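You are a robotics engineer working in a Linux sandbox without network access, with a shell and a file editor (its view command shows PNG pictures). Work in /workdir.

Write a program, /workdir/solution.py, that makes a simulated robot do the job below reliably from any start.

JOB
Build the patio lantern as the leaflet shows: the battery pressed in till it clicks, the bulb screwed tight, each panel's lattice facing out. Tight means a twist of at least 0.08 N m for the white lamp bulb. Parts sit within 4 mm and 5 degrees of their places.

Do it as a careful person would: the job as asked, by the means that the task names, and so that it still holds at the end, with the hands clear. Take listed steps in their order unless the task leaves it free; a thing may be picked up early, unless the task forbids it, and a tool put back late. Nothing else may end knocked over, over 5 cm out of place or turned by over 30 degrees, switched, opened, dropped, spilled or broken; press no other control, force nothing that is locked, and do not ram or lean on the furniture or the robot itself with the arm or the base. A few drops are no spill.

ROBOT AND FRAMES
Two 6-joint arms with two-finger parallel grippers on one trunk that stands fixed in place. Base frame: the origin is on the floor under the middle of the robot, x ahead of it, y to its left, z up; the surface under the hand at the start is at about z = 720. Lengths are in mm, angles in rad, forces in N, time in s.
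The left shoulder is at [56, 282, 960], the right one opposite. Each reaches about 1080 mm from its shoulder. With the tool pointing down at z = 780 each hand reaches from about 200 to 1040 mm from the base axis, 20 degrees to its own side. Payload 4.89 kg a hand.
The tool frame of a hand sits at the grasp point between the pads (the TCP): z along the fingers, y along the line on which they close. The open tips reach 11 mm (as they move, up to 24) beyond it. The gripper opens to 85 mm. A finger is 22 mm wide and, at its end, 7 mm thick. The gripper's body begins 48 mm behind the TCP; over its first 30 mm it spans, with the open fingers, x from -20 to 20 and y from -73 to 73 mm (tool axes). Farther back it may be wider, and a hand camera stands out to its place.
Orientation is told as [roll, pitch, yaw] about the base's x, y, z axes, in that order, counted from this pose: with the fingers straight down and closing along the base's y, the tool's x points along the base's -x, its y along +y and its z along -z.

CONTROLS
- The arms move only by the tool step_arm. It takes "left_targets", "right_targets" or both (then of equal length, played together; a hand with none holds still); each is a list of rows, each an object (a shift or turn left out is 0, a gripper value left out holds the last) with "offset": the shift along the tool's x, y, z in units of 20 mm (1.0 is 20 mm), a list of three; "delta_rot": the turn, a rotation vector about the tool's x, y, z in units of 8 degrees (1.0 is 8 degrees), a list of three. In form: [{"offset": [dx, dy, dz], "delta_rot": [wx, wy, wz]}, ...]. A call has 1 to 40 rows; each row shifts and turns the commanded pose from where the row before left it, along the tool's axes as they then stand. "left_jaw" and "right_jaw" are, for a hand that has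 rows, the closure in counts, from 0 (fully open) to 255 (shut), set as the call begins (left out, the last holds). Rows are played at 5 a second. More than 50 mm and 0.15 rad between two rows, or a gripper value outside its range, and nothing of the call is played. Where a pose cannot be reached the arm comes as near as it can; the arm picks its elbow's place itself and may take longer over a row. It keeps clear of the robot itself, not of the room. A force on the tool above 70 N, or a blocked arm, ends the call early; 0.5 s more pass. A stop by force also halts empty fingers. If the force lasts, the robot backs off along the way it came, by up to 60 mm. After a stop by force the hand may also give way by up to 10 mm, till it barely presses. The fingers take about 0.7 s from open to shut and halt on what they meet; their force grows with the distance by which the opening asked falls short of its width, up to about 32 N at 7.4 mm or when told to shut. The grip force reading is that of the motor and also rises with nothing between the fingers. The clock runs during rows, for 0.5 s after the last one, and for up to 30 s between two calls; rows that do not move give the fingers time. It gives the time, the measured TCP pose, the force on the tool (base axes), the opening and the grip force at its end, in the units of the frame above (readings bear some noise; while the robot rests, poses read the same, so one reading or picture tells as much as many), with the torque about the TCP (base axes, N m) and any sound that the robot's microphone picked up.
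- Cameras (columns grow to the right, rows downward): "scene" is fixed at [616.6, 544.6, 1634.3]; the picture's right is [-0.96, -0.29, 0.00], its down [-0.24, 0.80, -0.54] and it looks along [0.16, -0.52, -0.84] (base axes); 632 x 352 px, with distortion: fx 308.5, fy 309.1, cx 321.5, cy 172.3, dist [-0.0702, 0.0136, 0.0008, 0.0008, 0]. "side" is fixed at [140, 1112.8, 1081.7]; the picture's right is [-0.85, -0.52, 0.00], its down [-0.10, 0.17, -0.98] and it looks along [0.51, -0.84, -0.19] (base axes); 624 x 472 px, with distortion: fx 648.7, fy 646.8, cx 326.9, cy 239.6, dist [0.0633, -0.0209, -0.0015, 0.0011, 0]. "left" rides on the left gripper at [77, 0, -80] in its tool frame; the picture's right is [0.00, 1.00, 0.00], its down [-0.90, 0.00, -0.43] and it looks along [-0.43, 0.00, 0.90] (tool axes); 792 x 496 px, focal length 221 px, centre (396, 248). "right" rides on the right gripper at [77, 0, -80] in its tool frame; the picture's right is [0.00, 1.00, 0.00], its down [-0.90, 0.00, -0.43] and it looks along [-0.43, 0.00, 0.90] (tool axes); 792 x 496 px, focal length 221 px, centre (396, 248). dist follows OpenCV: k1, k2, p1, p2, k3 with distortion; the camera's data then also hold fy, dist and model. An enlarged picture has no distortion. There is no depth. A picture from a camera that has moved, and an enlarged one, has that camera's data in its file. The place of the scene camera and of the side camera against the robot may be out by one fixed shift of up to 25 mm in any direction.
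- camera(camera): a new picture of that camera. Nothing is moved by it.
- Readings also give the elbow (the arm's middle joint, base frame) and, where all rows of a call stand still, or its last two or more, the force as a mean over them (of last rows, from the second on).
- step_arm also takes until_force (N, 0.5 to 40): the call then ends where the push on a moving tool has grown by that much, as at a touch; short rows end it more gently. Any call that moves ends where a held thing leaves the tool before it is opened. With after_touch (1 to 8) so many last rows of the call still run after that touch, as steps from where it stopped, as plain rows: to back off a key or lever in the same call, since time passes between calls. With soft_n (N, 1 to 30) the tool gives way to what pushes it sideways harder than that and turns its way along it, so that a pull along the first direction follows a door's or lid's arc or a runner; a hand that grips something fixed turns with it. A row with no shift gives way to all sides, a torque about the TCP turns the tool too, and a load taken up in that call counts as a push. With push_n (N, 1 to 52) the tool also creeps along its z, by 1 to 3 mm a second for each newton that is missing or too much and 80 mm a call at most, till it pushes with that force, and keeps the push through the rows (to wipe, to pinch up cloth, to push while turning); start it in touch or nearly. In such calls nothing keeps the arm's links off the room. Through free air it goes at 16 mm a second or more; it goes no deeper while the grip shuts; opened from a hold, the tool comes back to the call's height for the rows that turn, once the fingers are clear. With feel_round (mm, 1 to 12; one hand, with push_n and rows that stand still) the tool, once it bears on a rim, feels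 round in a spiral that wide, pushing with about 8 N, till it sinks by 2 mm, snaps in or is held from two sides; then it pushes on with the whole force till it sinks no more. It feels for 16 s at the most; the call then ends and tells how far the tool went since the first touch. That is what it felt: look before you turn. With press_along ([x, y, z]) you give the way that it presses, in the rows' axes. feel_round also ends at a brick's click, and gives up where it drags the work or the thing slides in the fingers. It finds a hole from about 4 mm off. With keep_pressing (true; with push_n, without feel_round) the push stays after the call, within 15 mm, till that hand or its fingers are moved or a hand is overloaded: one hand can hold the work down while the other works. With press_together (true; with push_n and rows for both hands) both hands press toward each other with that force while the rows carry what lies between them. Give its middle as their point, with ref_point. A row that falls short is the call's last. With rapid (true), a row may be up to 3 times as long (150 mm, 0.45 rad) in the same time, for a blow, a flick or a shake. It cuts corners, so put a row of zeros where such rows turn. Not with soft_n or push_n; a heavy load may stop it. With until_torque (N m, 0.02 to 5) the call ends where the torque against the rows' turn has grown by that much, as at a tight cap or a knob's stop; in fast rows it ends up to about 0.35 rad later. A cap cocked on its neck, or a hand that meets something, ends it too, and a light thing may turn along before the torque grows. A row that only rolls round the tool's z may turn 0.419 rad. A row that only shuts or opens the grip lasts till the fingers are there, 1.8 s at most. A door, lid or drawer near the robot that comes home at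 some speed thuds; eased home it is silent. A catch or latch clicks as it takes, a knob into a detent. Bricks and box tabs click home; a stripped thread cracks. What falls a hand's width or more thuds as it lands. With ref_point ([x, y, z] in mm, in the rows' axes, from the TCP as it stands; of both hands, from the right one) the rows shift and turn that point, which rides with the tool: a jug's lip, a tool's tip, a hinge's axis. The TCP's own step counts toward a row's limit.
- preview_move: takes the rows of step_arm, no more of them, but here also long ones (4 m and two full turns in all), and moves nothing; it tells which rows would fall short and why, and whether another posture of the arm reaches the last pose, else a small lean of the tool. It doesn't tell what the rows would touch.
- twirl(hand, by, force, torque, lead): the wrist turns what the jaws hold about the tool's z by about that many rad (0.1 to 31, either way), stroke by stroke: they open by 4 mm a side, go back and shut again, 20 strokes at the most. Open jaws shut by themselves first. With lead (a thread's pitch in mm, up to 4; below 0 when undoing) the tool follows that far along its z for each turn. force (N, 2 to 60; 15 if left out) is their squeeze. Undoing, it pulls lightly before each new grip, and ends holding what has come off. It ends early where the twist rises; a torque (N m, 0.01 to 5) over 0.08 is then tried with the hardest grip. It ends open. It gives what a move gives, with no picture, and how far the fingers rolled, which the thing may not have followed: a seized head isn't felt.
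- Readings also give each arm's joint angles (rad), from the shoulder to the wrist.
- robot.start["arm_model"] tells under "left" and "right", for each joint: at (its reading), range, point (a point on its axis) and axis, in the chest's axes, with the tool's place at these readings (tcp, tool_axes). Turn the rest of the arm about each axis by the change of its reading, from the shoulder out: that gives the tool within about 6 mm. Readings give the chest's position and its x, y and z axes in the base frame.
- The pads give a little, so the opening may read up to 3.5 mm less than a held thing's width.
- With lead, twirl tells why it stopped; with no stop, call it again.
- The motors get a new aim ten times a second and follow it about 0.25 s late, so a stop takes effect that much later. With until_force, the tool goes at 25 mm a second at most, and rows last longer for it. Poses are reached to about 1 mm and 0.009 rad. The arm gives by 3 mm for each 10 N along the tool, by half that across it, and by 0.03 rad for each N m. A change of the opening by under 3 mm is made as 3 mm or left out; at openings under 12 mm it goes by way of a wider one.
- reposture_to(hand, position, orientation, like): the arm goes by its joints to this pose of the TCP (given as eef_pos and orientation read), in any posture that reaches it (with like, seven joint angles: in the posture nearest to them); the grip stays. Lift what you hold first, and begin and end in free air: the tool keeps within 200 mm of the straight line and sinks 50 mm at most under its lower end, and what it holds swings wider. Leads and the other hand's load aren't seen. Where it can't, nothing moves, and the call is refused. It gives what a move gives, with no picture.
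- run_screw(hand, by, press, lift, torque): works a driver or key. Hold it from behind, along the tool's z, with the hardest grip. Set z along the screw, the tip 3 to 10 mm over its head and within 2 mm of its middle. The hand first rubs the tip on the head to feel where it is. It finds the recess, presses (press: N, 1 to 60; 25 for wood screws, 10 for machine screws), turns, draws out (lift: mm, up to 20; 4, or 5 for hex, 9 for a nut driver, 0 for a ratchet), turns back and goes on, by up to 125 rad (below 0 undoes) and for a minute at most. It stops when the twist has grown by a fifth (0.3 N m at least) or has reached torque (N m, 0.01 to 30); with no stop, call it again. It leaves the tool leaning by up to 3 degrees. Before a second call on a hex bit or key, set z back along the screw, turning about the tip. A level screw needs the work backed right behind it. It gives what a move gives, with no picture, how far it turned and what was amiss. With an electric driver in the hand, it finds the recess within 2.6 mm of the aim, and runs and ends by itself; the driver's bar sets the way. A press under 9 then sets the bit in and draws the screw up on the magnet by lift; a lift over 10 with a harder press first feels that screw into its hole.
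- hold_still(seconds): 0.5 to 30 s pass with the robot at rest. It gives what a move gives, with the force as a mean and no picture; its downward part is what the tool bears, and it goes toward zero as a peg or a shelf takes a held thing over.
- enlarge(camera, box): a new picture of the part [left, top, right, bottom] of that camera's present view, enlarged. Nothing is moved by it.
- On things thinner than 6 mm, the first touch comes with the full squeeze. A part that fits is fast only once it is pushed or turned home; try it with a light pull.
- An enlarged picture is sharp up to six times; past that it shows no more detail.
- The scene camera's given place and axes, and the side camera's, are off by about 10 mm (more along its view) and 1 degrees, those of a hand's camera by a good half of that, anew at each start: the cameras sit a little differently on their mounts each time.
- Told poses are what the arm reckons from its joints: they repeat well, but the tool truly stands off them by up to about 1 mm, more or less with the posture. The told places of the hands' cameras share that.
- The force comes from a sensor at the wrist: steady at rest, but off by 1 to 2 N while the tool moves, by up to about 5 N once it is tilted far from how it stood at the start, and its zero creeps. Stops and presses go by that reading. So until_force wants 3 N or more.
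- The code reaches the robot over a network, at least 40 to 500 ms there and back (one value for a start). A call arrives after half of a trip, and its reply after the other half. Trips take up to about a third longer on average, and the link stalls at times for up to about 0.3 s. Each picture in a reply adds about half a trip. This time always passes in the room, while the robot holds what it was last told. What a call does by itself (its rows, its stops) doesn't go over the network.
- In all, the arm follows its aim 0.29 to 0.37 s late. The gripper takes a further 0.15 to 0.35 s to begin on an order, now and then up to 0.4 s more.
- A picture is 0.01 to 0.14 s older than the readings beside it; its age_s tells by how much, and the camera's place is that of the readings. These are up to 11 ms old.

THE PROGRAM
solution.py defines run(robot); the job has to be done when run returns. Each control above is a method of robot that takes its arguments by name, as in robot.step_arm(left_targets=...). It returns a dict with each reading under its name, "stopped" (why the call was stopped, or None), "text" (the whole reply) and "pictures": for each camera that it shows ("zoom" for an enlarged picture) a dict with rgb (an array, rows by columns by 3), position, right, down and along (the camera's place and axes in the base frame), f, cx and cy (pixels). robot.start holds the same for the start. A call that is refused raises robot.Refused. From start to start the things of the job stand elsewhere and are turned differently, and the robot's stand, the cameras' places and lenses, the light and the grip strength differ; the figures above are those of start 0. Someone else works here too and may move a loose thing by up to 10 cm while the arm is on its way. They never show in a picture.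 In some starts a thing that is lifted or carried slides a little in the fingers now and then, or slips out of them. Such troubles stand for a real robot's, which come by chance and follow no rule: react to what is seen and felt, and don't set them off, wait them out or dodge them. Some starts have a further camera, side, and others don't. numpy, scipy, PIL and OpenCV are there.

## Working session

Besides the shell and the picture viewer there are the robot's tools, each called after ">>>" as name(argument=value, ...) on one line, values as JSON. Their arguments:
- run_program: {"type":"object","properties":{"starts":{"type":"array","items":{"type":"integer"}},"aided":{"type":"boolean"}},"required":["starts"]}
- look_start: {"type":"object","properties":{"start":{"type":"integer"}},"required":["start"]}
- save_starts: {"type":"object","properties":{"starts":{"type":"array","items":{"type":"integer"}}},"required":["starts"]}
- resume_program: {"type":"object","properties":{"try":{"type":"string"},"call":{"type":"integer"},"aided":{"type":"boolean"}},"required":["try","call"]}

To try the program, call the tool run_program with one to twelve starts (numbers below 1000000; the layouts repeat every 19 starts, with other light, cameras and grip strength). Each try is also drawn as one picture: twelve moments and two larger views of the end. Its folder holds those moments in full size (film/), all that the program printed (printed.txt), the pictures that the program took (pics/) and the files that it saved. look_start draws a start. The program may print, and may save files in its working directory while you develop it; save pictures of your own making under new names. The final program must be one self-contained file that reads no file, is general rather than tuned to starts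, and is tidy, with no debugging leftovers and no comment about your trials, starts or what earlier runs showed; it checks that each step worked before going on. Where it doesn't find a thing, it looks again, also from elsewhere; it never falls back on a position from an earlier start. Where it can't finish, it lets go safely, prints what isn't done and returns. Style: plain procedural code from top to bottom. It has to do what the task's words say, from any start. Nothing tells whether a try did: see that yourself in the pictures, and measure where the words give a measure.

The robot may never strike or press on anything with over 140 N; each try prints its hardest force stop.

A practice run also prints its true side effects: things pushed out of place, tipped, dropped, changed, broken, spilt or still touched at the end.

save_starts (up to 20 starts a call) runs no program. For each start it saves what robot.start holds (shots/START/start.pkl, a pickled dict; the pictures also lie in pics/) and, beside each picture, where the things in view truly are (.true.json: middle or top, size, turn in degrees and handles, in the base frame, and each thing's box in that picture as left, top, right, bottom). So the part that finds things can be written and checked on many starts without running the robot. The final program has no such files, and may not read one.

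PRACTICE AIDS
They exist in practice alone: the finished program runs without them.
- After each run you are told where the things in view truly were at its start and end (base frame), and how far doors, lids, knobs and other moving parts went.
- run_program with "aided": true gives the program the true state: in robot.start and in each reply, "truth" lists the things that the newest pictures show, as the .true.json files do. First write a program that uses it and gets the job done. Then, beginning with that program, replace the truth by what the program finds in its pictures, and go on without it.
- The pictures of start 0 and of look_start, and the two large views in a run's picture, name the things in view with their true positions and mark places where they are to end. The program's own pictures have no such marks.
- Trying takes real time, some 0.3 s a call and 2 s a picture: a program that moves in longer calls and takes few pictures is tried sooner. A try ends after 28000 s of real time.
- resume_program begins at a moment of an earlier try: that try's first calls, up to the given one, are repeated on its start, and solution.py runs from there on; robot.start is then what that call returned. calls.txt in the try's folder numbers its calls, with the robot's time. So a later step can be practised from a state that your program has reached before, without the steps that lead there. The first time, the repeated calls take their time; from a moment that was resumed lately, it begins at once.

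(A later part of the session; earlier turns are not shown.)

```bash
cd /workdir && cat src/p2_motion.py
```

```text
# ---------------------------------------------------------------- moving

STILL = {'offset': [0, 0, 0]}
HIGHWAY = TABLE + 190
PARKING = {hand: pointing((470, 540 * side, TABLE + 360), -45 * side, 20) for hand, side in SIDE.items()}


def tool_pose(cell, hand):
    return frame(cell.reading[hand + '_eef_pos'], *np.degrees(cell.reading[hand + '_orientation'])) @ frame(y=180)


def opening_of(cell, hand):
    return cell.reading[hand + '_opening']


def held_by(cell, hand):
    return next((thing for thing in cell.things if thing.on == hand), None)


def take_reading(cell, reply):
    cell.reading = reply
    cell.clicked |= 'snap' in reply['text']
    for hand in SIDE:
        thing = held_by(cell, hand)
        if thing:
            relocate(cell, thing, tool_pose(cell, hand) @ inv(thing.grip))
    return reply


def rebase(cell, hand):
    """Counts further moves from where the hand is measured to be."""
    cell.aim[hand] = tool_pose(cell, hand)


def play(cell, hand, rows, opening=None, **options):
    """Plays rows of any number, and tells whether they all ran."""
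    if opening is not None:
        options[hand + '_jaw'], cell.shut[hand] = int(round(255 * (1 - opening / 85))), opening == 0
    for first in range(0, len(rows), 40):
        reply = take_reading(cell, cell.robot.step_arm(**{hand + '_targets': rows[first:first + 40]}, **options))
        cut_short = bool(reply['stopped']) or 'out of reach' in reply['text']
        if cut_short or 'push_n' in options:
            rebase(cell, hand)
        thing = held_by(cell, hand)
        if thing and opening_of(cell, hand) < thing.width - 2.5:
            thing.on = 'lost'
            relocate(cell, thing, raised(thing.pose, TABLE - placed(thing.pose, outline(thing.kind))[:, 2].min()))
            raise Setback(f'the {thing.kind} slipped out of the fingers')
        if cut_short:
            return False
    return True


def follow(cell, hand, path, opening=None, rest=0, **options):
    """Moves along poses that begin at the hand's present aim, and tells whether nothing stopped it."""
    steps = inv(path[:-1]) @ path[1:]
    turns = Rotation.from_matrix(steps[:, :3, :3]).as_rotvec() / np.radians(8)
    rows = [{'offset': (step[:3, 3] / 20).tolist(), 'delta_rot': turn.tolist()} for step, turn in zip(steps, turns)]
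    cell.aim[hand] = path[-1]
    return play(cell, hand, rows + [STILL] * rest, opening, **options)


def set_jaws(cell, hand, opening):
    play(cell, hand, [STILL] * 2, opening)


def glide(cell, hand, goal, step=25.0, **options):
    return follow(cell, hand, line(cell.aim[hand], goal, step), **options)


def steer(cell, hand, thing, pose, step, **options):
    """Moves a held thing in a straight line to a pose, and tells whether nothing stopped it."""
    return glide(cell, hand, pose @ inv(thing.pose) @ cell.aim[hand], step, **options)


def settle(cell, hand):
    """Makes up for what the hand, in free air, stands off its aim."""
    goal = cell.aim[hand]
    for _ in range(2):
        distance, angle = apart(tool_pose(cell, hand), goal)
        if distance > 1.5 or angle > 0.5:
            rebase(cell, hand)
            glide(cell, hand, goal, 10, rest=1)


def go(cell, hand, goal, step=25.0):
    """Moves in a straight line through free air."""
    if not glide(cell, hand, goal, step, rest=1):
        raise Setback(f'the {hand} hand was stopped on its way')
    settle(cell, hand)


def ascent(hand, tool, height):
    """The way up to a height, drawn in toward the shoulder where the arm's reach asks for it."""
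    inward = SHOULDER * (1, SIDE[hand], 1) - tool[:3, 3]
    inward[2] = 0
    pulls = np.arange(0, 200, 4.0)[:, None] * inward / norm(inward)
    path = [tool]
    for rise in np.arange(12, height - tool[2, 3] + 12, 12.0):
        choices = shifted(np.tile(raised(tool, rise), (len(pulls), 1, 1)), pulls)
        path.append(choices[np.argmax(reachable(hand, choices, -0.01))])


def route(cell, hand, start, goal, opening, load=None, ignore=(), other_arm=True):
    """A clear way up, across and down again as three stacks of poses, or None."""
    hanging = np.vstack([(0, 0, 24)] + ([load] if load is not None else []))
    lowest = max(pose[2, 3] - placed(pose, hanging)[:, 2].min() for pose in (start, goal))
    ends = room(cell, hand, np.array([start, goal]), opening, ignore, load, other_arm)
    for extra in (0, 35, 70, 120, 180) if reachable(hand, goal[None], -0.03)[0] else ():
        height = max(HIGHWAY + lowest, min(start[2, 3], goal[2, 3])) + extra
        up, down = ascent(hand, start, height), ascent(hand, goal, height)[::-1]
        first, last = joints_for(hand, np.array([up[-1], down[0]]))
        if np.isnan(first + last).any():
            continue
        count = int(max(abs(last - first).max() / 0.04, apart(up[-1], down[0])[0] / 12)) + 2
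        across = tools_for(hand, np.linspace(first, last, count))
        needed = (min(12, ends[0] - 2), min(15, ends.min() + 5), min(12, ends[1] - 2))
        legs = (up, across, down)
        if all(room(cell, hand, leg, opening, ignore, load, other_arm).min() >= gap for leg, gap in zip(legs, needed)):
            return legs
    return None


def load_of(kind, grip):
    """A held thing's outline in the tool's frame."""
    return placed(inv(grip), outline(kind))


def thinned(path):
    """As few of a path's poses as the length of a row allows."""
    kept = [path[0]]
    for pose, following in zip(path[1:], path[2:]):
        distance, angle = apart(kept[-1], following)
        if distance > 38 or angle > 7:
            kept.append(pose)
    return np.vstack([path[:1]] + [line(a, b, 45)[1:] for a, b in zip(kept, kept[1:] + [path[-1]])])


def travel(cell, hand, goal, opening=None):
    """Takes the hand over everything on the table to a pose in free air."""
    thing, other = held_by(cell, hand), OTHER[hand]
    load = load_of(thing.kind, thing.grip) if thing else None
    width = max(opening_of(cell, hand), opening or 0)
    if hand == cell.watcher:
        cell.watcher = None
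    legs = route(cell, hand, cell.aim[hand], goal, width, load)
    crowded = other == cell.watcher and not between_arms(hand, goal[None], cell.aim[other])[0] > 70
    if (legs is None or crowded) and goal is not PARKING[hand]:
        park(cell, other)
        legs = route(cell, hand, cell.aim[hand], goal, width, load)
    if legs is None:
        raise Setback(f'there is no clear way for the {hand} hand')
    for leg, options in zip(legs, ({}, {'opening': opening, 'rest': 1}, {'rest': 2, 'until_force': 15})):
        if len(leg) > 1 and not follow(cell, hand, thinned(leg), **options):
            raise Setback(f'the {hand} hand was stopped on its way')
    settle(cell, hand)


def park(cell, hand):
    if apart(cell.aim[hand], PARKING[hand])[0] > 20:
        travel(cell, hand, PARKING[hand])


def take_hand(cell, hand):
    """Makes this the working hand and gets the other out of its way."""
    cell.hand = hand
    if cell.watcher != OTHER[hand]:
        park(cell, OTHER[hand])


def post_watcher(cell, host, depth):
    """Has the idle hand look at a thing across its corner, clear of the working arm on its way down so far."""
    hand, working = OTHER[cell.hand], cell.aim[cell.hand]
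    bearings, distances = grid(np.arange(40, 166, 5.0) * SIDE[hand], (340, 410, 500, 620)).T
    tools = np.array([frame(host.pose[:3, 3], z=bearing) @ pointing((distance, 0, 410), 180, 35 + distance / 20)
                      for bearing, distance in zip(bearings, distances)])
    subject = np.vstack([placed(thing.pose, outline(thing.kind)) for thing in (host, held_by(cell, cell.hand) or host)])
    solids = [(thing.pose, SOLIDS[thing.kind]) for thing in besides(cell, host) if thing.on is not host]
    hidden = np.array([np.mean(free_run(solids, subject, eye) < 1) for eye in (tools @ MOUNT)[:, :3, 3]])
    costs = abs((bearings - heading(host.pose)) % 90 - 45) + 0.1 * distances + 100 * hidden
    costs += 0.15 * np.minimum(norm(tools[:, :3, 3] - cell.aim[hand][:3, 3], axis=1), 80)
    costs += 0.5 * np.maximum(200 - tools[:, 1, 3] * SIDE[hand], 0) + np.maximum(70 - abs(bearings), 0)
    fine = reachable(hand, tools, 0.15) & (room(cell, hand, tools, 85) > 50)
    fine &= between_arms(hand, tools, raised(working, -depth)) > 80
    for i in np.argsort(costs):
        if fine[i] and route(cell, hand, cell.aim[hand], tools[i], 85):
            if apart(cell.aim[hand], tools[i])[0] > 20:
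                travel(cell, hand, tools[i])
            cell.watcher = hand
            return
```

```bash
cd /workdir && cat src/p3_vision.py
```

```text
# ---------------------------------------------------------------- the edges that things show

def edge(a, b):
    """Points along a straight edge, each followed by the edge's direction."""
    a, b = np.array(a, float), np.array(b, float)
    count = max(2, int(round(norm(b - a) ** 0.7 / 1.8)))
    along = (np.arange(count)[:, None] + 0.75) / (count + 0.5)
    return np.c_[a + (b - a) * along, np.tile((b - a) / norm(b - a), (count, 1))]


def corners_of(half_x, half_y, z, x=0.0, y=0.0):
    return [(x + i * half_x, y + j * half_y, z) for i, j in ((1, 1), (-1, 1), (-1, -1), (1, -1))]


def loop(corners):
    return np.vstack([edge(a, b) for a, b in zip(corners, corners[1:] + corners[:1])])


def struts(lower, upper):
    return np.vstack([edge(a, b) for a, b in zip(lower, upper)])


def block(half_x, half_y, bottom, top):
    lower, upper = corners_of(half_x, half_y, bottom), corners_of(half_x, half_y, top)
    return np.vstack([loop(lower), loop(upper), struts(lower, upper)])


def circle(radius, z, y=0.0, count=20):
    cos, sin = np.cos(np.arange(count) * 2 * np.pi / count), np.sin(np.arange(count) * 2 * np.pi / count)
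    return np.c_[radius * cos, y + radius * sin, np.full(count, z), -sin, cos, np.zeros(count)]


def carried(pose, edges):
    return np.c_[placed(pose, edges[:, :3]), edges[:, 3:] @ pose[:3, :3].T]


def post_end(z):
    """The outline of a post's end, with a groove in each side."""
    side = [((10, -10, z), (10, -2.8, z)), ((10, 2.8, z), (10, 10, z)), ((6, -2.8, z), (6, 2.8, z))]
    return np.vstack([carried(frame(z=turn), edge(a, b)) for turn in QUARTERS for a, b in side])


EDGES = {
    'base': np.vstack([loop(corners_of(78, 78, 30)), loop(corners_of(32.3, 13.3, 30, 0, -32)), circle(20, 36, 12)]
                      + [loop(corners_of(12.3, 12.3, 30, x, y)) for x in (-58, 58) for y in (-58, 58)]),
    'battery': block(29.7, 10.6, 0.3, 35.7),
    'post': np.vstack([post_end(0), post_end(156), struts(corners_of(10, 10, 0), corners_of(10, 10, 156))]),
    'panel': block(51.5, 2.15, 0, 139),
    'roof': np.vstack([loop(corners_of(82.7, 82.7, 16)), block(11.7, 11.7, 31.5, 55.8)]),
    'post holder': np.vstack([loop(corners_of(34.6, 125, z)) for z in (0, 35)]
                             + [loop(corners_of(11, 11, 35, 0, slot[1, 3])) for slot in SLOTS['post']]),
    'panel holder': np.vstack([loop(corners_of(66.2, 120.4, z)) for z in (0, 26.4)]
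                              + [loop(corners_of(55, 3.2, 26.4, 0, slot[1, 3])) for slot in SLOTS['panel']]),
    'leaflet': loop([(0, 210, 2), (0, -210, 2), (0, -210, 306), (0, 210, 306)]),
}


def bulb_edges(eye):
    """The bulb's contour as seen from a point in its own frame."""
    facing = frame(z=np.degrees(np.arctan2(eye[1], eye[0])))
    distance = max(np.hypot(eye[0], eye[1]), 1e-6)
    sides = []
    for radius, bottom, top in ((17, 0, 14), (18, 14, 56)):
        if distance > radius:
            x, y = radius ** 2 / distance, radius * np.sqrt(1 - (radius / distance) ** 2)
            sides += [edge((x, side * y, bottom), (x, side * y, top)) for side in (1, -1)]
    foot = circle(17, 0, count=24)
    foot = foot[(foot[:, 0] * distance > 17 ** 2) | (eye[2] < 0)]
    away = np.hypot(distance, eye[2] - 56)
    towards = frame((0, 0, 56), y=np.degrees(np.arctan2(distance, eye[2] - 56)))
    dome = carried(towards, circle(18 * np.sqrt(1 - (18 / away) ** 2), 18 ** 2 / away, count=32))
    return carried(facing, np.vstack(sides + [foot, dome[dome[:, 2] >= 56]]))


def edges_of(thing, eye):
    return carried(thing.pose, bulb_edges(placed(inv(thing.pose), eye[None])[0]) if thing.kind == 'bulb' else EDGES[thing.kind])


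def hand_boxes(opening):
    """The gripper as boxes in the tool's frame, for what it hides."""
    tip, half = tip_reach(opening), opening / 2
    boxes = [((0, 0, -64), (20, 30 + half / 2, 18)), ((0, 0, -190), (36, 40, 105))]
    for side in (1, -1):
        boxes += [((0, side * (half + 4), tip - 19), (12, 4.5, 20)), ((0, side * (half + 14), tip - 44), (15, 14, 26))]
    return boxes


def unhidden(cell, view, points, skip=None):
    """Which points a view shows past the things and the hands."""
    solids = [(thing.pose, SOLIDS[thing.kind]) for thing in cell.things if thing.on != 'lost' and thing is not skip]
    return free_run(solids + view.hands, points, view.pose[:3, 3]) == 1


def edges_seen(cell, view, thing):
    """The edges of a thing, and of what stands in it, that a view should show."""
    eye = view.pose[:3, 3]
    parts = []
    for part in [thing] + riders(cell, thing):
        edges = edges_of(part, eye)
        parts.append(edges[unhidden(cell, view, edges[:, :3], part if part.kind == 'bulb' else None)])
    edges = np.vstack(parts)
    rays = edges[:, :3] - eye
    crossing = norm(np.cross(rays, edges[:, 3:]), axis=1) > 0.08 * norm(rays, axis=1)
    return edges[crossing & in_picture(view, edges[:, :3])]


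# ---------------------------------------------------------------- pictures

WIDTH, HEIGHT, FOCAL = 792, 496, 221.1


def pixels(view, points):
    local = (points - view.pose[:3, 3]) @ view.pose[:3, :3]
    return view.centre + view.focal * local[..., :2] / np.maximum(local[..., 2:], 1e-3)


def values_at(view, image, points):
    column, row = np.clip(pixels(view, points), 0, np.array(image.shape[1::-1]) - 1).astype(int).T
    return image[row, column]


def in_picture(view, points):
    return values_at(view, view.usable, points) > 0


def sample(image, at):
    at = (at - 0.5).astype(np.float32)
    return cv2.remap(image, at[..., 0], at[..., 1], cv2.INTER_LINEAR)


def view_from(cell, hand, picture):
    pose = np.eye(4)
    pose[:3, :3] = Rotation.from_matrix(np.array([picture['right'], picture['down'], picture['along']]).T).as_matrix()
    pose[:3, 3] = picture['position']
    rgb = cv2.GaussianBlur(np.asarray(picture['rgb'], np.float32), (0, 0), 0.8)
    hands = [(tool_pose(cell, either), hand_boxes(opening_of(cell, either))) for either in SIDE]
    usable = np.pad(np.ones(np.subtract(rgb.shape[:2], 10), np.uint8), 5)
    return SimpleNamespace(hand=hand, hands=hands, rgb=rgb, usable=usable, pose=pose @ cell.mount_error[hand],
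                           focal=picture['f'], centre=np.array([picture['cx'], picture['cy']]), fields={})


def unexplained(cell, view, sought):
    """A view without the other things' edges, and without the patterned ones among them."""
    usable = view.usable.copy()
    for thing in besides(cell, sought):
        if thing.kind in ('leaflet', 'panel', 'post'):
            points = placed(thing.pose, outline(thing.kind))
            cv2.fillConvexPoly(usable, cv2.convexHull(np.int32(np.clip(pixels(view, points), -5000, 5000))), 0)
        points = edges_seen(cell, view, thing)[:, :3]
        for at, depth in zip(pixels(view, points), (points - view.pose[:3, 3]) @ view.pose[:3, 2]):
            cv2.circle(usable, (int(at[0]), int(at[1])), int(4 * view.focal / max(depth, 50)) + 1, 0, -1)
    return SimpleNamespace(**{**vars(view), 'usable': usable, 'fields': {}})


def picture_of(cell, hand, points, margin=15):
    """A hand's picture, enlarged to just hold these points and so many mm round them."""
    pose = tool_pose(cell, hand) @ MOUNT @ cell.mount_error[hand]
    whole = np.array([WIDTH, HEIGHT])
    camera = SimpleNamespace(pose=pose, focal=FOCAL, centre=whole / 2)
    spread = margin * np.vstack([np.eye(3), -np.eye(3)])
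    at = np.clip(pixels(camera, (points[:, None] + spread).reshape(-1, 3)), 0, whole)
    size = whole * np.clip((np.ptp(at, axis=0) / whole).max(), 1 / 6, 1)
    corner = np.clip((at.min(0) + at.max(0) - size) / 2, 0, whole - size)
    box = [int(value) for value in np.r_[corner, corner + size]]
    return view_from(cell, hand, cell.robot.enlarge(camera=hand, box=box)['pictures']['zoom'])


def edge_field(view, blur):
    """For each pixel, how plainly an edge runs within so many pixels, as the cosine and sine of its doubled angle."""
    if blur not in view.fields:
        light = view.rgb.mean(2, keepdims=True) + 25
        gx, gy = [cv2.Sobel(view.rgb, cv2.CV_32F, *order, scale=1 / 8) / light for order in ((1, 0), (0, 1))]
        doubled = np.dstack([(gy * gy - gx * gx).sum(2), -2 * (gx * gy).sum(2)])
        doubled *= view.usable[..., None] / (norm(doubled, axis=2, keepdims=True) + 0.05 ** 2)
        field = max(1.5, blur) * (cv2.GaussianBlur(doubled, (0, 0), blur) - 0.7 * cv2.GaussianBlur(doubled, (0, 0), 2.5 * blur))
        view.fields[blur] = field / np.hypot(1, norm(field, axis=2, keepdims=True))
    return view.fields[blur]


# ---------------------------------------------------------------- fitting things to pictures

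def scores(view, edges, poses, blur):
    """How well edges lie on the picture's when carried by each of these poses; blur is in mm."""
    total = np.zeros(len(poses), np.float32)
    if len(edges):
        depth = norm(placed(poses[::len(poses) // 50 + 1], edges[:, :3]).mean((0, 1)) - view.pose[:3, 3])
        field = edge_field(view, max(1.0, round(2 * blur * view.focal / depth) / 2))
        points, directions = np.float32(np.c_[edges[:, :3], np.ones(len(edges))].T), np.float32(edges[:, 3:].T)
        for first in range(0, len(poses), 1000):
            rows = np.float32(np.swapaxes(inv(view.pose)[:3] @ poses[first:first + 1000], 0, 1))
            (x, y, z), (dx, dy, dz) = rows @ points, rows[..., :3] @ directions
            x, y = x / np.maximum(z, 1), y / np.maximum(z, 1)
            dx, dy = dx - x * dz, dy - y * dz
            u, v = [float(view.focal) * value + (float(centre) - 0.5) for value, centre in zip((x, y), view.centre)]
            found = cv2.remap(field, u, v, cv2.INTER_LINEAR)
            along = (found[..., 0] * (dx * dx - dy * dy) + found[..., 1] * 2 * dx * dy) / (dx * dx + dy * dy + 1e-6)
            total[first:first + 1000] = along.sum(1)
    return total


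def combined(turns, shifts):
    """Each of some poses followed by each of some shifts."""
    return shifted(np.repeat(turns, len(shifts), 0), np.tile(shifts, (len(turns), 1)))


def best_move(cell, views, thing, pivot, turns, shifts, blur=1.3):
    """Of some turns about a pivot and some shifts, the pair that brings a thing best onto the pictures."""
    moves = combined(pivot @ np.array(turns) @ inv(pivot), shifts)
    total = sum(scores(view, edges_seen(cell, view, thing), moves, blur) for view in views)
    return moves[np.argmax(total - 0.1 * np.tile(norm(shifts, axis=1), len(turns)))]


def nudge(cell, views, thing, *search):
    relocate(cell, thing, best_move(cell, views, thing, *search) @ thing.pose)


def match_edges(view, edges, reach):
    """For each edge point: the direction across it, how far that way the picture's edge lies, and mm per pixel."""
    points = edges[:, :3]
    across = np.cross(points - view.pose[:3, 3], edges[:, 3:])
    across /= norm(across, axis=1, keepdims=True)
    at = pixels(view, points)
    along = pixels(view, points + edges[:, 3:]) - at
    along /= norm(along, axis=1, keepdims=True)
    normal = np.c_[-along[:, 1], along[:, 0]]
    scale = 1 / (((pixels(view, points + across) - at) * normal).sum(1) + 1e-9)
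    offsets = steps(16, 0.5)
    line_at = at[:, None] + offsets[:, None] * normal[:, None]
    profile = np.mean([sample(view.rgb, line_at + k * along[:, None]) for k in (-3, -1.5, 0, 1.5, 3)], 0)
    slope = norm(profile[:, 2:] - profile[:, :-2], axis=2)
    before, here, after = slope[:, :-2], slope[:, 1:-1], slope[:, 2:]
    contrast = here / (profile[:, 2:-2].mean(2) + 25)
    nearness = offsets[2:-2] / np.maximum(reach / abs(scale), 2)[:, None]
    merit = np.sqrt(contrast) * np.exp(-1.5 * nearness ** 2)
    merit *= (here > before) & (here >= after) & (contrast > 0.03) & (abs(nearness) < 1.3)
    best = np.arange(len(points)), merit.argmax(1)
    between = 0.25 * (before[best] - after[best]) / np.minimum(before[best] - 2 * here[best] + after[best], -1e-6)
    return across, np.where(merit[best] > 0, (offsets[2:-2][best[1]] + between) * scale, np.nan), abs(scale)


def refine(cell, views, movers):
    """Fits poses to the pictures' edges. A mover is a thing, a pivot, and its doubt in mm and degrees about that.

    All views but the first may give a little, as the two arms do not quite agree on where they are.
    """
    views = views[:1] + [SimpleNamespace(**vars(view)) for view in views[1:]]
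    things = [mover[0] for mover in movers]
    movers = movers + [(view, view.pose, (1, 1, 1, 0.2, 0.2, 0.1)) for view in views[1:]]
    doubt = np.concatenate([np.r_[spread[:3], np.radians(spread[3:])] for _, _, spread in movers])
    moved = np.zeros(len(doubt))
    for reach in (2.5, 2.0, 1.5, 1.0, 0.8):
        slopes, misses = [np.zeros((0, len(doubt)))], [np.zeros(0)]
        for view in views:
            for thing in things:
                edges = edges_seen(cell, view, thing)
                if len(edges):
                    across, miss, scale = match_edges(view, edges, reach)
                    blocks = [((mover is thing) - (mover is view)) * np.c_[
                        across @ pivot[:3, :3], np.cross(edges[:, :3] - pivot[:3, 3], across) @ pivot[:3, :3]]
                        for mover, pivot, _ in movers]
                    noise, found = 0.2 + 0.6 * scale, np.isfinite(miss)
                    slopes.append((np.hstack(blocks) * doubt / noise[:, None])[found])
                    misses.append((miss / noise)[found])
        slopes, misses, step = np.vstack(slopes), np.concatenate(misses), np.zeros(len(doubt))
        for _ in range(6):
            weights = 0.3 / (1 + ((misses - slopes @ step) / reach) ** 2) ** 2
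            step = np.linalg.solve((slopes.T * weights) @ slopes + np.eye(len(doubt)), (slopes.T * weights) @ misses - moved)
        moved += step
        for (mover, pivot, _), change in zip(movers, (step * doubt).reshape(-1, 6)):
            relocate(cell, mover, pivot @ screw(change) @ inv(pivot) @ mover.pose)
    return [agreement(cell, views, thing) for thing in things]


def edges_met(cell, views, thing):
    """How many of a thing's edge points the pictures show where they should be, and out of how many."""
    hits = count = 0
    for view in views:
        edges = edges_seen(cell, view, thing)
        if len(edges):
            _, miss, scale = match_edges(view, edges, 0.8)
            hits, count = hits + np.sum(abs(miss) < 0.4 + 0.8 * scale), count + len(edges)
    return hits, count


def agreement(cell, views, thing):
    hits, count = edges_met(cell, views, thing)
    return hits / max(count, 25)
```

```bash
cd /workdir && sed -n 1,260p src/p3b_looking.py
```

```text
# ---------------------------------------------------------------- finding things

# The ways a thing can rest on the table, each with the turn about the vertical that leaves it looking alike.
RESTING = {
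    'base': [(frame(), 90)],
    'roof': [(frame(), 90)],
    'leaflet': [(frame(y=30), 360)],
    'post holder': [(frame(), 180)],
    'panel holder': [(frame(), 180)],
    'battery': [(frame((0, 18, 11), x=90), 180), (frame(), 180), (frame((-18, 0, 30), y=90), 180)],
    'bulb': [(frame((0, 37, 18), x=90), 180), (frame(), 5)],
    'post': [(frame((0, 78, 10), x=90), 180), (frame(), 90)],
    'panel': [(frame((0, 69.5, 2.15), x=90), 180)],
}
# Place, yaw and lean from which the left hand looks over the table; the right one's are mirrored.
LOOKOUTS = [((620, 200, 1230), 0, 8), ((850, 200, 1060), 0, 10), ((730, 420, 1120), -75, 5), ((520, 220, 1080), 0, 10)]
FAIR = 0.6
STAGES = ((3000, 12, 5), (1500, 24, 4), (700, 40, 3), (300, 80, 2), (150, 150, 1.5), (80, 200, 1))


def tints(cell, view, points):
    """How much redder, brighter and bluer than the table the picture is at these points."""
    red, green, blue = np.log((values_at(view, view.rgb, points) + 8) / (cell.wood[view.hand] + 8)).T
    return red - green, green, blue - green


def table_seen(cell, view):
    """Notes the table's colour in a wide view and returns the points of that colour that join the table's middle."""
    spots = grid(np.arange(560, 900, 15.0), np.arange(-500, 500, 15.0), [TABLE])
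    cell.wood[view.hand] = np.median(values_at(view, view.rgb, spots[in_picture(view, spots)]), 0)
    xs, ys = np.arange(330, 1300, 3.0), np.arange(-800, 800, 3.0)
    spots = grid(xs, ys, [TABLE])
    redder, brighter, bluer = tints(cell, view, spots)
    wooden = in_picture(view, spots) & (abs(redder) < 0.1) & (brighter > -0.6) & (bluer < 0.1)
    wooden = cv2.morphologyEx(wooden.reshape(len(xs), -1).astype(np.uint8), cv2.MORPH_OPEN, np.ones((11, 11)))
    labels = cv2.connectedComponents(wooden)[1].ravel()
    middle = (labels > 0) & (abs(spots[:, 0] - 750) < 150) & (abs(spots[:, 1]) < 450)
    return spots[np.isin(labels, labels[middle]), :2]


def map_table(cell):
    """Notes the table's outline as the lines that bound it."""
    man_lookout(cell, LOOKOUTS[0])
    views = [view_from(cell, hand, cell.robot.camera(camera=hand)['pictures'][hand]) for hand in SIDE]
    corners = cv2.convexHull(np.float32(np.vstack([table_seen(cell, view) for view in views])))
    cell.table = ConvexHull(cv2.approxPolyDP(corners, 3, True)[:, 0]).equations


def likely_spots(cell, view, thing, height):
    """Free places on the table where the colour at that height could be the thing's."""
    step = 4.0 if thing.kind in ('battery', 'bulb', 'post') else 8.0
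    spots = grid(np.arange(330, 1150, step), np.arange(-800, 800, step), [TABLE + height])
    spots = spots[in_picture(view, spots) & (inside_table(cell, spots) > 0)]
    spots = spots[unhidden(cell, view, spots + 20 * UP)]
    redder, brighter, bluer = tints(cell, view, spots)
    spots = spots[{'battery': redder < -0.15, 'bulb': (brighter > 0) & (bluer > 0.04), 'post': brighter < -0.25}.get(
        thing.kind, np.ones(len(spots), bool))]
    return spots[gaps(spots, besides(cell, thing)) > 8] - (0, 0, height)


def candidates(cell, view, thing):
    """The poses on the table in which a thing's edges best suit a view, each after its merit."""
    found = []
    for attitude, period in RESTING[thing.kind]:
        relocate(cell, thing, attitude)
        edges = np.vstack([edges_of(part, np.array([0, 0, 2000.0])) for part in [thing] + riders(cell, thing)])
        edges = edges[(edges[:, 2] > 1) | (thing.kind == 'leaflet')]
        spots = likely_spots(cell, view, thing, 0 if thing.kind == 'leaflet' else middle_of(thing)[2])
        turns = [frame(z=yaw) for yaw in (steps(15, 2.5) if thing.kind == 'leaflet' else range(0, 360 if riders(cell, thing) else period, 5))]
        if len(spots):
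            merits = scores(view, edges, combined(turns, spots), 3).reshape(len(turns), -1) / len(edges)
            for _ in range(40):
                i, j = np.unravel_index(np.argmax(merits), merits.shape)
                near = combined([turns[i] @ frame(z=yaw) for yaw in steps(4, 1)], spots[j] + grid(steps(8, 2), steps(8, 2), [0]))
                finer = scores(view, edges, near, 1.5) / len(edges)
                found.append((finer.max(), near[np.argmax(finer)] @ attitude))
                merits[:, norm(spots - spots[j], axis=1) < 20] = -1
    return sorted(found, key=lambda entry: -entry[0])[:5]


def close_up(cell, hand, things, margin=15):
    parts = things + [rider for thing in things for rider in riders(cell, thing)]
    return picture_of(cell, hand, np.vstack([placed(part.pose, outline(part.kind)) for part in parts]), margin)


def fit_resting(cell, view, thing, reach, swing=6):
    """Fits a thing that rests within so many mm and degrees of its noted pose, and tells how well."""
    turns = [frame(z=yaw) for yaw in steps(swing, 1.5)]
    nudge(cell, [view], thing, frame(middle_of(thing)), turns, grid(steps(reach, 1.5), steps(reach, 1.5), [0]))
    doubt = (3, 3, 0.3, 0.05, 0.05, 3) if view.hand in cell.calibrated else (8, 8, 8, 1.5, 1.5, 3)
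    return refine(cell, [view], [(thing, frame(middle_of(thing)), doubt)])[0]


def turned_round(thing, angle):
    """A thing's pose turned about the vertical through its middle."""
    return frame(middle_of(thing), z=angle) @ frame(-middle_of(thing)) @ thing.pose


def best_of(cell, view, thing, poses, reach):
    """Fits a thing from each of these poses, keeps the best fit and tells how good it is."""
    fits = []
    for pose in poses:
        relocate(cell, thing, pose)
        fits.append((fit_resting(cell, view, thing, reach), thing.pose))
    merit, pose = max(fits, key=lambda fit: fit[0])
    relocate(cell, thing, pose)
    return merit


def right_way_round(cell, view, thing):
    """Tries the poses that look much like a thing's noted one: turned round, or one slot further."""
    turns = {'base': QUARTERS, 'bulb': (0, 180), 'panel holder': (0, 180)}.get(thing.kind, (0,))
    shifts = (0, 61, -61) if 'holder' in thing.kind else (0,)
    return best_of(cell, view, thing, [turned_round(thing, turn) @ frame((0, by, 0)) for turn in turns for by in shifts], 9)


def face_shown(view, thing, across, levels):
    """Which broad side of a thing is turned to a view, and a grid of points on it; None if seen too flat."""
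    eye = placed(inv(thing.pose), view.pose[None, :3, 3])[0] - centre_of(thing.kind)
    if abs(eye[1]) < 0.25 * norm(eye):
        return 0, None
    side = np.sign(eye[1])
    return side, placed(thing.pose, grid(across, [side * SOLIDS[thing.kind][0][1][1]], levels))


def lattice_vote(cell, view, panel):
    """1 if a view shows the lattice on the side where it is noted, -1 if on the other, else 0."""
    side, points = face_shown(view, panel, steps(40, 2), np.arange(36, 124, 2.0))
    if side:
        rows = [points + rise * panel.pose[:3, 2] for rise in (-6, 0, 6)]
        shown = np.all([in_picture(view, row) & unhidden(cell, view, row) for row in rows], 0)
        if shown.sum() > 200:
            below, here, above = [tints(cell, view, row[shown])[1] for row in rows]
            barred = np.percentile(abs(here - (below + above) / 2), 60) > 0.06
            return -side if barred else side
    return 0


def label_vote(view, battery):
    """Positive if a view shows the battery's large lettering toward its noted top, negative if toward its foot."""
    levels = np.r_[np.arange(5, 12), np.arange(25, 32)]
    side, points = face_shown(view, battery, steps(24, 0.5), levels)
    if not side:
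        return 0
    rows = values_at(view, view.rgb, points)[:, 0].reshape(-1, len(levels))
    lower, upper = cv2.GaussianBlur(rows, (1, 0), 0, sigmaY=1.5).std(0).reshape(2, -1).mean(1)
    return upper - lower


def tell_sides(cell, views, thing):
    """Settles what the edges leave open: a battery's top, and a panel's lattice side."""
    if thing.kind == 'battery' and sum(label_vote(view, thing) for view in views) < 0:
        thing.pose = upended(thing.kind, thing.pose)
    for panel in [thing] + riders(cell, thing):
        if panel.kind == 'panel' and sum(lattice_vote(cell, view, panel) for view in views) < 0:
            panel.pose = panel.pose @ frame(z=180)


def search(cell, views, thing):
    """Looks for a lost thing all over the table, and takes a close-up to bear it out."""
    last, ranked = thing.pose, []
    masked = [unexplained(cell, view, thing) for view in views]
    found = [(view, *entry) for view in masked for entry in candidates(cell, view, thing)]
    thing.on = None
    for view, merit, pose in found:
        relocate(cell, thing, pose)
        right_way_round(cell, view, thing)
        hits, count = edges_met(cell, [view], thing)
        ranked.append((merit + hits / (count + 20), view.hand, thing.pose))
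    for _, hand, pose in sorted(ranked, key=lambda entry: -entry[0])[:2]:
        relocate(cell, thing, pose)
        view = close_up(cell, hand, [thing], 20)
        if right_way_round(cell, view, thing) > FAIR:
            tell_sides(cell, [view] + views, thing)
            return
    thing.on = 'lost'
    relocate(cell, thing, last)


def turns_about(vectors):
    """Poses for a stack of rotation vectors in degrees."""
    poses = np.tile(np.eye(4), (len(vectors), 1, 1))
    poses[:, :3, :3] = Rotation.from_rotvec(np.radians(vectors)).as_matrix()
    return poses


def tumbles(kind, dice, count):
    """Ways in which a fallen part may be turned about its middle: flat on a side, or tipped up from there."""
    sides = np.array([shifted(attitude, -attitude[:3, 3]) for attitude, _ in RESTING[kind]])
    spin = np.where(dice.random(count) < 0.7, 90 * dice.integers(0, 4, count), dice.uniform(0, 360, count))
    tip = np.where(dice.random(count) < 0.3, 0, np.minimum(abs(dice.normal(0, 42, count)), 90))
    turns = [turns_about(np.outer(angles, axis)) for angles, axis in ((dice.uniform(0, 360, count), UP), (tip, (1, 0, 0)), (spin, UP))]
    return turns[0] @ turns[1] @ turns[2] @ sides[dice.integers(0, len(sides), count)]


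def climb(views, kind, poses, stages, let_down=None):
    """Jolts poses of a part's middle, stage by stage, toward those that best suit the views; returns the part's poses.

    A stage is how many poses are kept, how often each is jolted, and by how much.
    """
    dice, centre = np.random.default_rng(0), centre_of(kind)
    edges = edges_of(SimpleNamespace(kind=kind, pose=frame(-centre)), np.array([0, 2000.0, 0]))
    edges, merits = edges[dice.permutation(len(edges))[:48]], np.zeros(len(poses))
    for count, tries, blur in ((len(poses), 1, stages[0][2]),) + stages:
        poses = np.repeat(poses[np.argsort(-merits)[:count]], tries, 0)
        if tries > 1:
            jolts = dice.normal(0, blur, (len(poses), 6)) * (np.arange(len(poses)) % tries > 0)[:, None]
            poses = shifted(poses @ turns_about(1.2 * jolts[:, 3:]), jolts[:, :3])
        for some in np.array_split(poses, len(poses) // 5000 + 1) if let_down else ():
            let_down(some, 25 - 5 * blur)
        merits = sum(scores(view, edges, poses, blur) for view in views).reshape(count, -1)
        poses, merits = poses.reshape(count, -1, 4, 4)[np.arange(count), merits.argmax(1)], merits.max(1)
    kept = []
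    for pose in poses[np.argsort(-merits)]:
        if all(norm(pose[:3, 3] - other[:3, 3]) > 6 for other in kept):
            kept.append(pose)
    return [pose @ frame(-centre) for pose in kept]


def fallen_poses(cell, views, thing, spot):
    """The poses in which a part best suits the views, resting on whatever is there round a spot."""
    dice, ticks, corners = np.random.default_rng(thing.tries), steps(360, 3), outline(thing.kind) - centre_of(thing.kind)
    ground = heights(cell, spot + grid(ticks, ticks, [0]), besides(cell, thing)).reshape(len(ticks), -1)
    ground = cv2.erode(ground, np.ones((3, 3)))

    def let_down(poses, sunk):
        points = placed(poses, corners)
        cells = np.clip(np.rint((points[..., :2] - spot[:2] - ticks[0]) / 3).astype(int), 0, len(ticks) - 1)
        aloft = (points[..., 2] - ground[cells[..., 0], cells[..., 1]]).min(1)
        poses[:, 2, 3] += np.clip(aloft, -sunk, 0) - aloft

    poses = shifted(tumbles(thing.kind, dice, 400000), spot + dice.normal(0, 85, (400000, 3)) * (1, 1, 0))
    return climb(views, thing.kind, poses, STAGES, let_down)[:10]


def stuck_poses(cell, views, thing):
    """The poses in which a part best suits the views when it stands in a free seat or holder slot, or is stuck there."""
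    dice, found = np.random.default_rng(thing.tries), []
    for host, seats in [(the(cell, 'base'), SEATS)] + [(holder, SLOTS) for holder in all_of(cell, thing.kind + ' holder')]:
        for seat in free_seats(cell, thing, host, seats[thing.kind]):
            tilts = turns_about(dice.normal(0, 1, (4000, 3)) * dice.uniform(0, 9, (4000, 1)) * (1, 1, 0.2))
            poses = shifted(host.pose @ seat @ tilts @ frame(centre_of(thing.kind)), dice.exponential(6, (4000, 1)) * UP)
            found += [host.pose @ seat] + climb(views, thing.kind, poses, STAGES[4:])[:1]
    return found


def locate(cell, views, thing, spot):
    """Notes the pose round a spot that the views bear out best for a lost part, if there is one."""
    masked, fits = [unexplained(cell, view, thing) for view in views], [(0, thing.pose)]
    fallen, stuck = fallen_poses(cell, masked, thing, spot), stuck_poses(cell, views, thing)
    if thing.kind == 'bulb':
        fallen += [upended('bulb', pose) for pose in fallen]
    thing.on = None
    for poses, shown, least in ((fallen, masked, FAIR), (stuck, views, FAIR + 0.1)):
        for pose in poses:
            thing.pose = pose
            refine(cell, shown, [(thing, frame(middle_of(thing)), (3, 3, 3, 3, 3, 3))])
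            hits, count = edges_met(cell, shown, thing)
            fits.append((hits - least * count - 10, thing.pose))
```

```bash
cd /workdir && sed -n 261,500p src/p3b_looking.py
```

```text
    merit, thing.pose = max(fits, key=lambda fit: fit[0])
    thing.on = None if merit > 0 else 'lost'


def look_round(cell, thing):
    """Looks for a lost part from several sides, all round the place where it was last."""
    hand, last, spot = cell.hand, thing.pose, middle_of(thing) * (1, 1, 0) + (TABLE + 50) * UP
    park(cell, OTHER[hand])
    views = []
    for yaw, lean, height in ((-70, 25, 1020), (0, 28, 1020), (70, 25, 1020), (0, -5, 1060)):
        tool = vantage(cell, hand, spot, yaw * SIDE[hand], lean, height)
        if tool is not None:
            travel(cell, hand, tool)
            views.append(picture_of(cell, hand, spot[None], 220))
    if views:
        locate(cell, views, thing, spot)
    if thing.on is None:
        # A part that toppled has its foot toward the place where it came down.
        toppled = norm(thing.pose[:2, 3] - last[:2, 3]) > norm(upended(thing.kind, thing.pose)[:2, 3] - last[:2, 3])
        if thing.kind in SLOTS and (thing.pose[2, 2] < 0 if abs(thing.pose[2, 2]) > 0.6 else toppled):
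            thing.pose = upended(thing.kind, thing.pose)
        tell_sides(cell, views + [close_up(cell, hand, [thing])], thing)


def man_lookout(cell, lookout):
    (x, y, z), yaw, lean = lookout
    for hand, side in SIDE.items():
        travel(cell, hand, pointing((x, y * side, z), yaw * side, lean))


def find(cell, things, hands=tuple(SIDE)):
    """Looks round where a part was last, and then over the table from one lookout after the other."""
    for thing in things:
        if thing.kind in SEATS and thing.pose[2, 3] > 0 and not held_by(cell, cell.hand):
            look_round(cell, thing)
    for lookout in LOOKOUTS:
        missing = [thing for thing in things if thing.on == 'lost']
        if missing:
            man_lookout(cell, lookout)
            field = grid((460, 1000), (-180, 560), (TABLE, TABLE + 160))
            views = [picture_of(cell, hand, field * (1, SIDE[hand], 1)) for hand in hands]
            for thing in missing:
                search(cell, views, thing)
    missing = [thing.kind for thing in things if thing.on == 'lost']
    if missing:
        raise Setback(f'the {" and the ".join(missing)} cannot be seen anywhere')


def vantage(cell, hand, point, yaw, lean, height):
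    """The pose of that turn and height from which a hand best sees a point, or None."""
    camera = pointing((0, 0, height), yaw, lean) @ MOUNT
    sight = camera[:3, :3] @ (0, -0.25, 1)
    ideal = pointing(point - camera[:3, 3] - sight * (point[2] - camera[2, 3]) / sight[2] + (0, 0, height), yaw, lean)
    shifts = np.array(sorted(grid(steps(160, 20), steps(160, 20), [0]), key=norm))
    tools = shifted(np.tile(ideal, (len(shifts), 1, 1)), shifts)
    fine = reachable(hand, tools, 0.15) & (room(cell, hand, tools, 85) > 30)
    return tools[np.argmax(fine)] if fine.any() else None


def solve_mount(sightings, base_pose):
    """The camera's mounting error and the base's pose that explain some sightings, and the worst miss in mm.

    A sighting is the camera's told pose and the base's pose as seen from the camera.
    """
    points = np.array(corners_of(78, 78, 30))
    start = frame((*base_pose[:2, 3], TABLE), z=heading(base_pose))
    doubt = np.r_[4, 4, 9, np.radians([0.7] * 3), 30, 30, 0.3, np.radians([0.02, 0.02, 5])]

    def misses(unknown):
        error, pose = screw(unknown[:6] * doubt[:6]), start @ screw(unknown[6:] * doubt[6:])
        seen = np.array([placed(sighting, points) for _, sighting in sightings])
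        expected = np.array([placed(inv(told @ error) @ pose, points) for told, _ in sightings])
        return expected[..., :2] / expected[..., 2:] * seen[..., 2:] - seen[..., :2]

    def residuals(unknown):
        shifts = misses(unknown).mean(1, keepdims=True)
        return np.r_[((misses(unknown) - shifts) / 0.12).ravel(), (shifts / 0.5).ravel(), unknown]

    unknown = least_squares(residuals, np.zeros(12)).x
    return screw(unknown[:6] * doubt[:6]), start @ screw(unknown[6:] * doubt[6:]), abs(misses(unknown)).max()


def agreeing(sightings, base_pose):
    """As many of some sightings as bear each other out."""
    while solve_mount(sightings, base_pose)[2] > 1.8:
        fewer = [sightings[:i] + sightings[i + 1:] for i in range(len(sightings))]
        sightings = min(fewer, key=lambda some: solve_mount(some, base_pose)[2])
    return sightings


def calibrate(cell, hand):
    """Works out how a hand's camera really sits, by looking at the base from all round."""
    base, sightings, kept = the(cell, 'base'), [], []
    base.on = 'lost'
    find(cell, [base], [hand])
    take_hand(cell, hand)
    for yaw, lean, height in ((0, 20, 1100), (-65, 0, 960), (-130, 10, 990), (0, -10, 960), (65, 10, 960), (130, -10, 1020)):
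        tool = vantage(cell, hand, middle_of(base), (yaw + 12 * cell.setbacks) * SIDE[hand], lean, height)
        if tool is None:
            continue
        travel(cell, hand, tool)
        view, before = close_up(cell, hand, [base], 25), base.pose
        if best_of(cell, view, base, [raised(before, rise) for rise in steps(12, 4)], 18) > 0.75:
            sightings.append((view.pose @ inv(cell.mount_error[hand]), inv(view.pose) @ base.pose))
            kept = agreeing(sightings, base.pose)
            cell.mount_error[hand], base.pose, _ = solve_mount(kept, base.pose)
        else:
            base.pose = before
    if len(kept) < 4:
        raise Setback(f'the {hand} camera did not get a good look at the base')
    cell.calibrated.add(hand)


def survey(cell):
    """Finds the table and everything on it, but for parts that were lost on the way to their seats."""
    for hand in SIDE:
        if hand not in cell.calibrated:
            if not cell.wood:
                map_table(cell)
            calibrate(cell, hand)
            if len(cell.calibrated) == 2:
                map_table(cell)
    find(cell, [thing for thing in cell.things if thing.on == 'lost' and not thing.tries])


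def look_at(cell, hand, thing, reach=12, swing=6):
    """Fits a resting thing anew from where the hand is; what is not there any more counts as lost."""
    missing = thing.on or thing
    view = close_up(cell, hand, [missing], 20)
    if fit_resting(cell, view, missing, reach, swing) > FAIR:
        if thing is missing:
            return
        nudge(cell, [view], thing, thing.pose, [frame(x=lean) for lean in steps(7, 0.5)], np.zeros((1, 3)))
        if refine(cell, [view], [(thing, thing.pose, (1, 1, 0.3, 1, 1, 3))])[0] > FAIR:
            return
        missing = thing
    missing.on = 'lost'
    raise Setback(f'the {missing.kind} is not where it was')


def look_with_both(cell, hand, things):
    return [close_up(cell, either, things) for either in (hand, OTHER[hand])]


def fit_with_host(cell, views, thing, host, pivot, doubt, turns, shifts):
    """Fits a part, and the thing that it goes into, to both hands' views; tells how well for each.

    The other hand's view is first brought into line with the working hand's, on whichever of the two that sees well.
    """
    own, other = views
    sideways = grid(steps(6, 1), steps(6, 1), [0])
    searches = [(host, frame(), [frame()], sideways), (thing, pivot, turns, shifts, 1.0)][not host:]
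    if host:
        searches = searches if len(edges_seen(cell, own, host)) > 60 else searches[::-1]
        nudge(cell, [own], *searches[0])
        slip = best_move(cell, [other], searches[0][0], frame(), [frame()], sideways @ other.pose[:3, :3].T)
        other.pose = inv(slip) @ other.pose
    nudge(cell, views, *searches[-1])
    movers = [(thing, pivot, doubt)] + ([(host, host.pose, (1.5, 1.5, 0.5, 0.05, 0.05, 0.7))] if host else [])
    merits = refine(cell, views, movers)
    if thing.kind == 'panel' and merits[0] > FAIR:
        tell_sides(cell, views, thing)
    return merits


def look_at_load(cell, hand, thing, host=None):
    """Measures how a part sits in the fingers, and where that is against the thing it goes into; returns the views."""
    tool, before = tool_pose(cell, hand), thing.pose
    swing, aside = {'bulb': (0, 3), 'panel': (7.5, 9)}.get(thing.kind, (6, 3))
    turns, shifts = [frame(y=turn) for turn in steps(swing, 1.5)], grid(steps(aside, 1), steps(2, 1), np.arange(-7, 21))
    views, doubt = look_with_both(cell, hand, [thing, host or thing]), (2, 0.8, 2, 0.6, 0.5 + swing / 3, 1)
    merits = fit_with_host(cell, views, thing, host, tool, doubt, turns, shifts @ tool[:3, :3].T)
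    if merits[0] < 0.45:
        thing.pose = before
        raise Setback(f'the {thing.kind} is not seen well in the fingers')
    thing.grip = inv(thing.pose) @ tool
    if host and merits[1] < 0.55:
        host.on = 'lost'
        raise Setback(f'the {host.kind} is not where it was')
    if apart(before, thing.pose)[1] > 90:
        raise Setback('the lattice faces the other way')
    return views


def fit_fitted(cell, views, part):
    """Fits a post or panel of the lantern by itself, trying whether a post leans if it is not seen as noted."""
    fits, noted = [], part.pose
    for leans in (0, 6)[:1 + (part.kind == 'post')]:
        part.pose = noted
        nudge(cell, views, part, noted, turns_about(grid(steps(leans, 0.5), steps(leans, 0.5), [0])), np.zeros((1, 3)))
        merit = refine(cell, views, [(part, part.pose, (0.8, 0.8, 0.3, 0.4, 0.4, 1))])[0]
        if merit > 0.65 and not leans:
            return merit
        fits.append((merit - 0.1 * bool(leans), merit, part.pose))
    _, merit, part.pose = max(fits, key=lambda fit: fit[0])
    return merit


def parts_amiss(cell, views):
    """The posts and panels of the lantern that are seen to lean, or not to be there."""
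    parts = [part for part in riders(cell, the(cell, 'base')) if part.kind in SLOTS and edges_met(cell, views, part)[1] > 45]
    return [part for part in parts if fit_fitted(cell, views, part) < 0.45 or part.pose[2, 2] < np.cos(np.radians(3.5))]


def check_lantern(cell, views):
    """Has a post or panel that seems out of its place looked into, unless that was done twice already."""
    for part in parts_amiss(cell, views):
        if part.alarms < 2:
            part.on, part.alarms = 'lost', part.alarms + 1
            raise Setback(f'a {part.kind} is out of its place')


def posts_beside(cell, pose):
    """The two posts nearest to a panel's pose, in the order of its x axis."""
    nearest = sorted(all_of(cell, 'post'), key=lambda post: apart(post.pose, pose)[0])[:2]
    return sorted(nearest, key=lambda post: post.pose[:3, 3] @ pose[:3, 0])


def top_of(post):
    return placed(post.pose, 2 * centre_of('post')[None])[0]


def look_at_grooves(cell, views, panel):
    """Measures in close-ups where a held panel's foot is against the tops of its two posts."""
    corners = placed(panel.pose, np.array([(-51.5, 0, 0), (51.5, 0, 0)]))
    close = [picture_of(cell, view.hand, corners, 25) for view in views]
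    for closer, view in zip(close, views):
        closer.pose = view.pose
    posts = [(post, frame(top_of(post)), (1, 1, 0.3, 0.1, 0.1, 1)) for post in posts_beside(cell, panel.pose)]
    refine(cell, close, [(panel, panel.pose, (1.5, 0.7, 1, 0.1, 0.2, 0.5))] + posts)
    panel.grip = inv(panel.pose) @ tool_pose(cell, views[0].hand)
```

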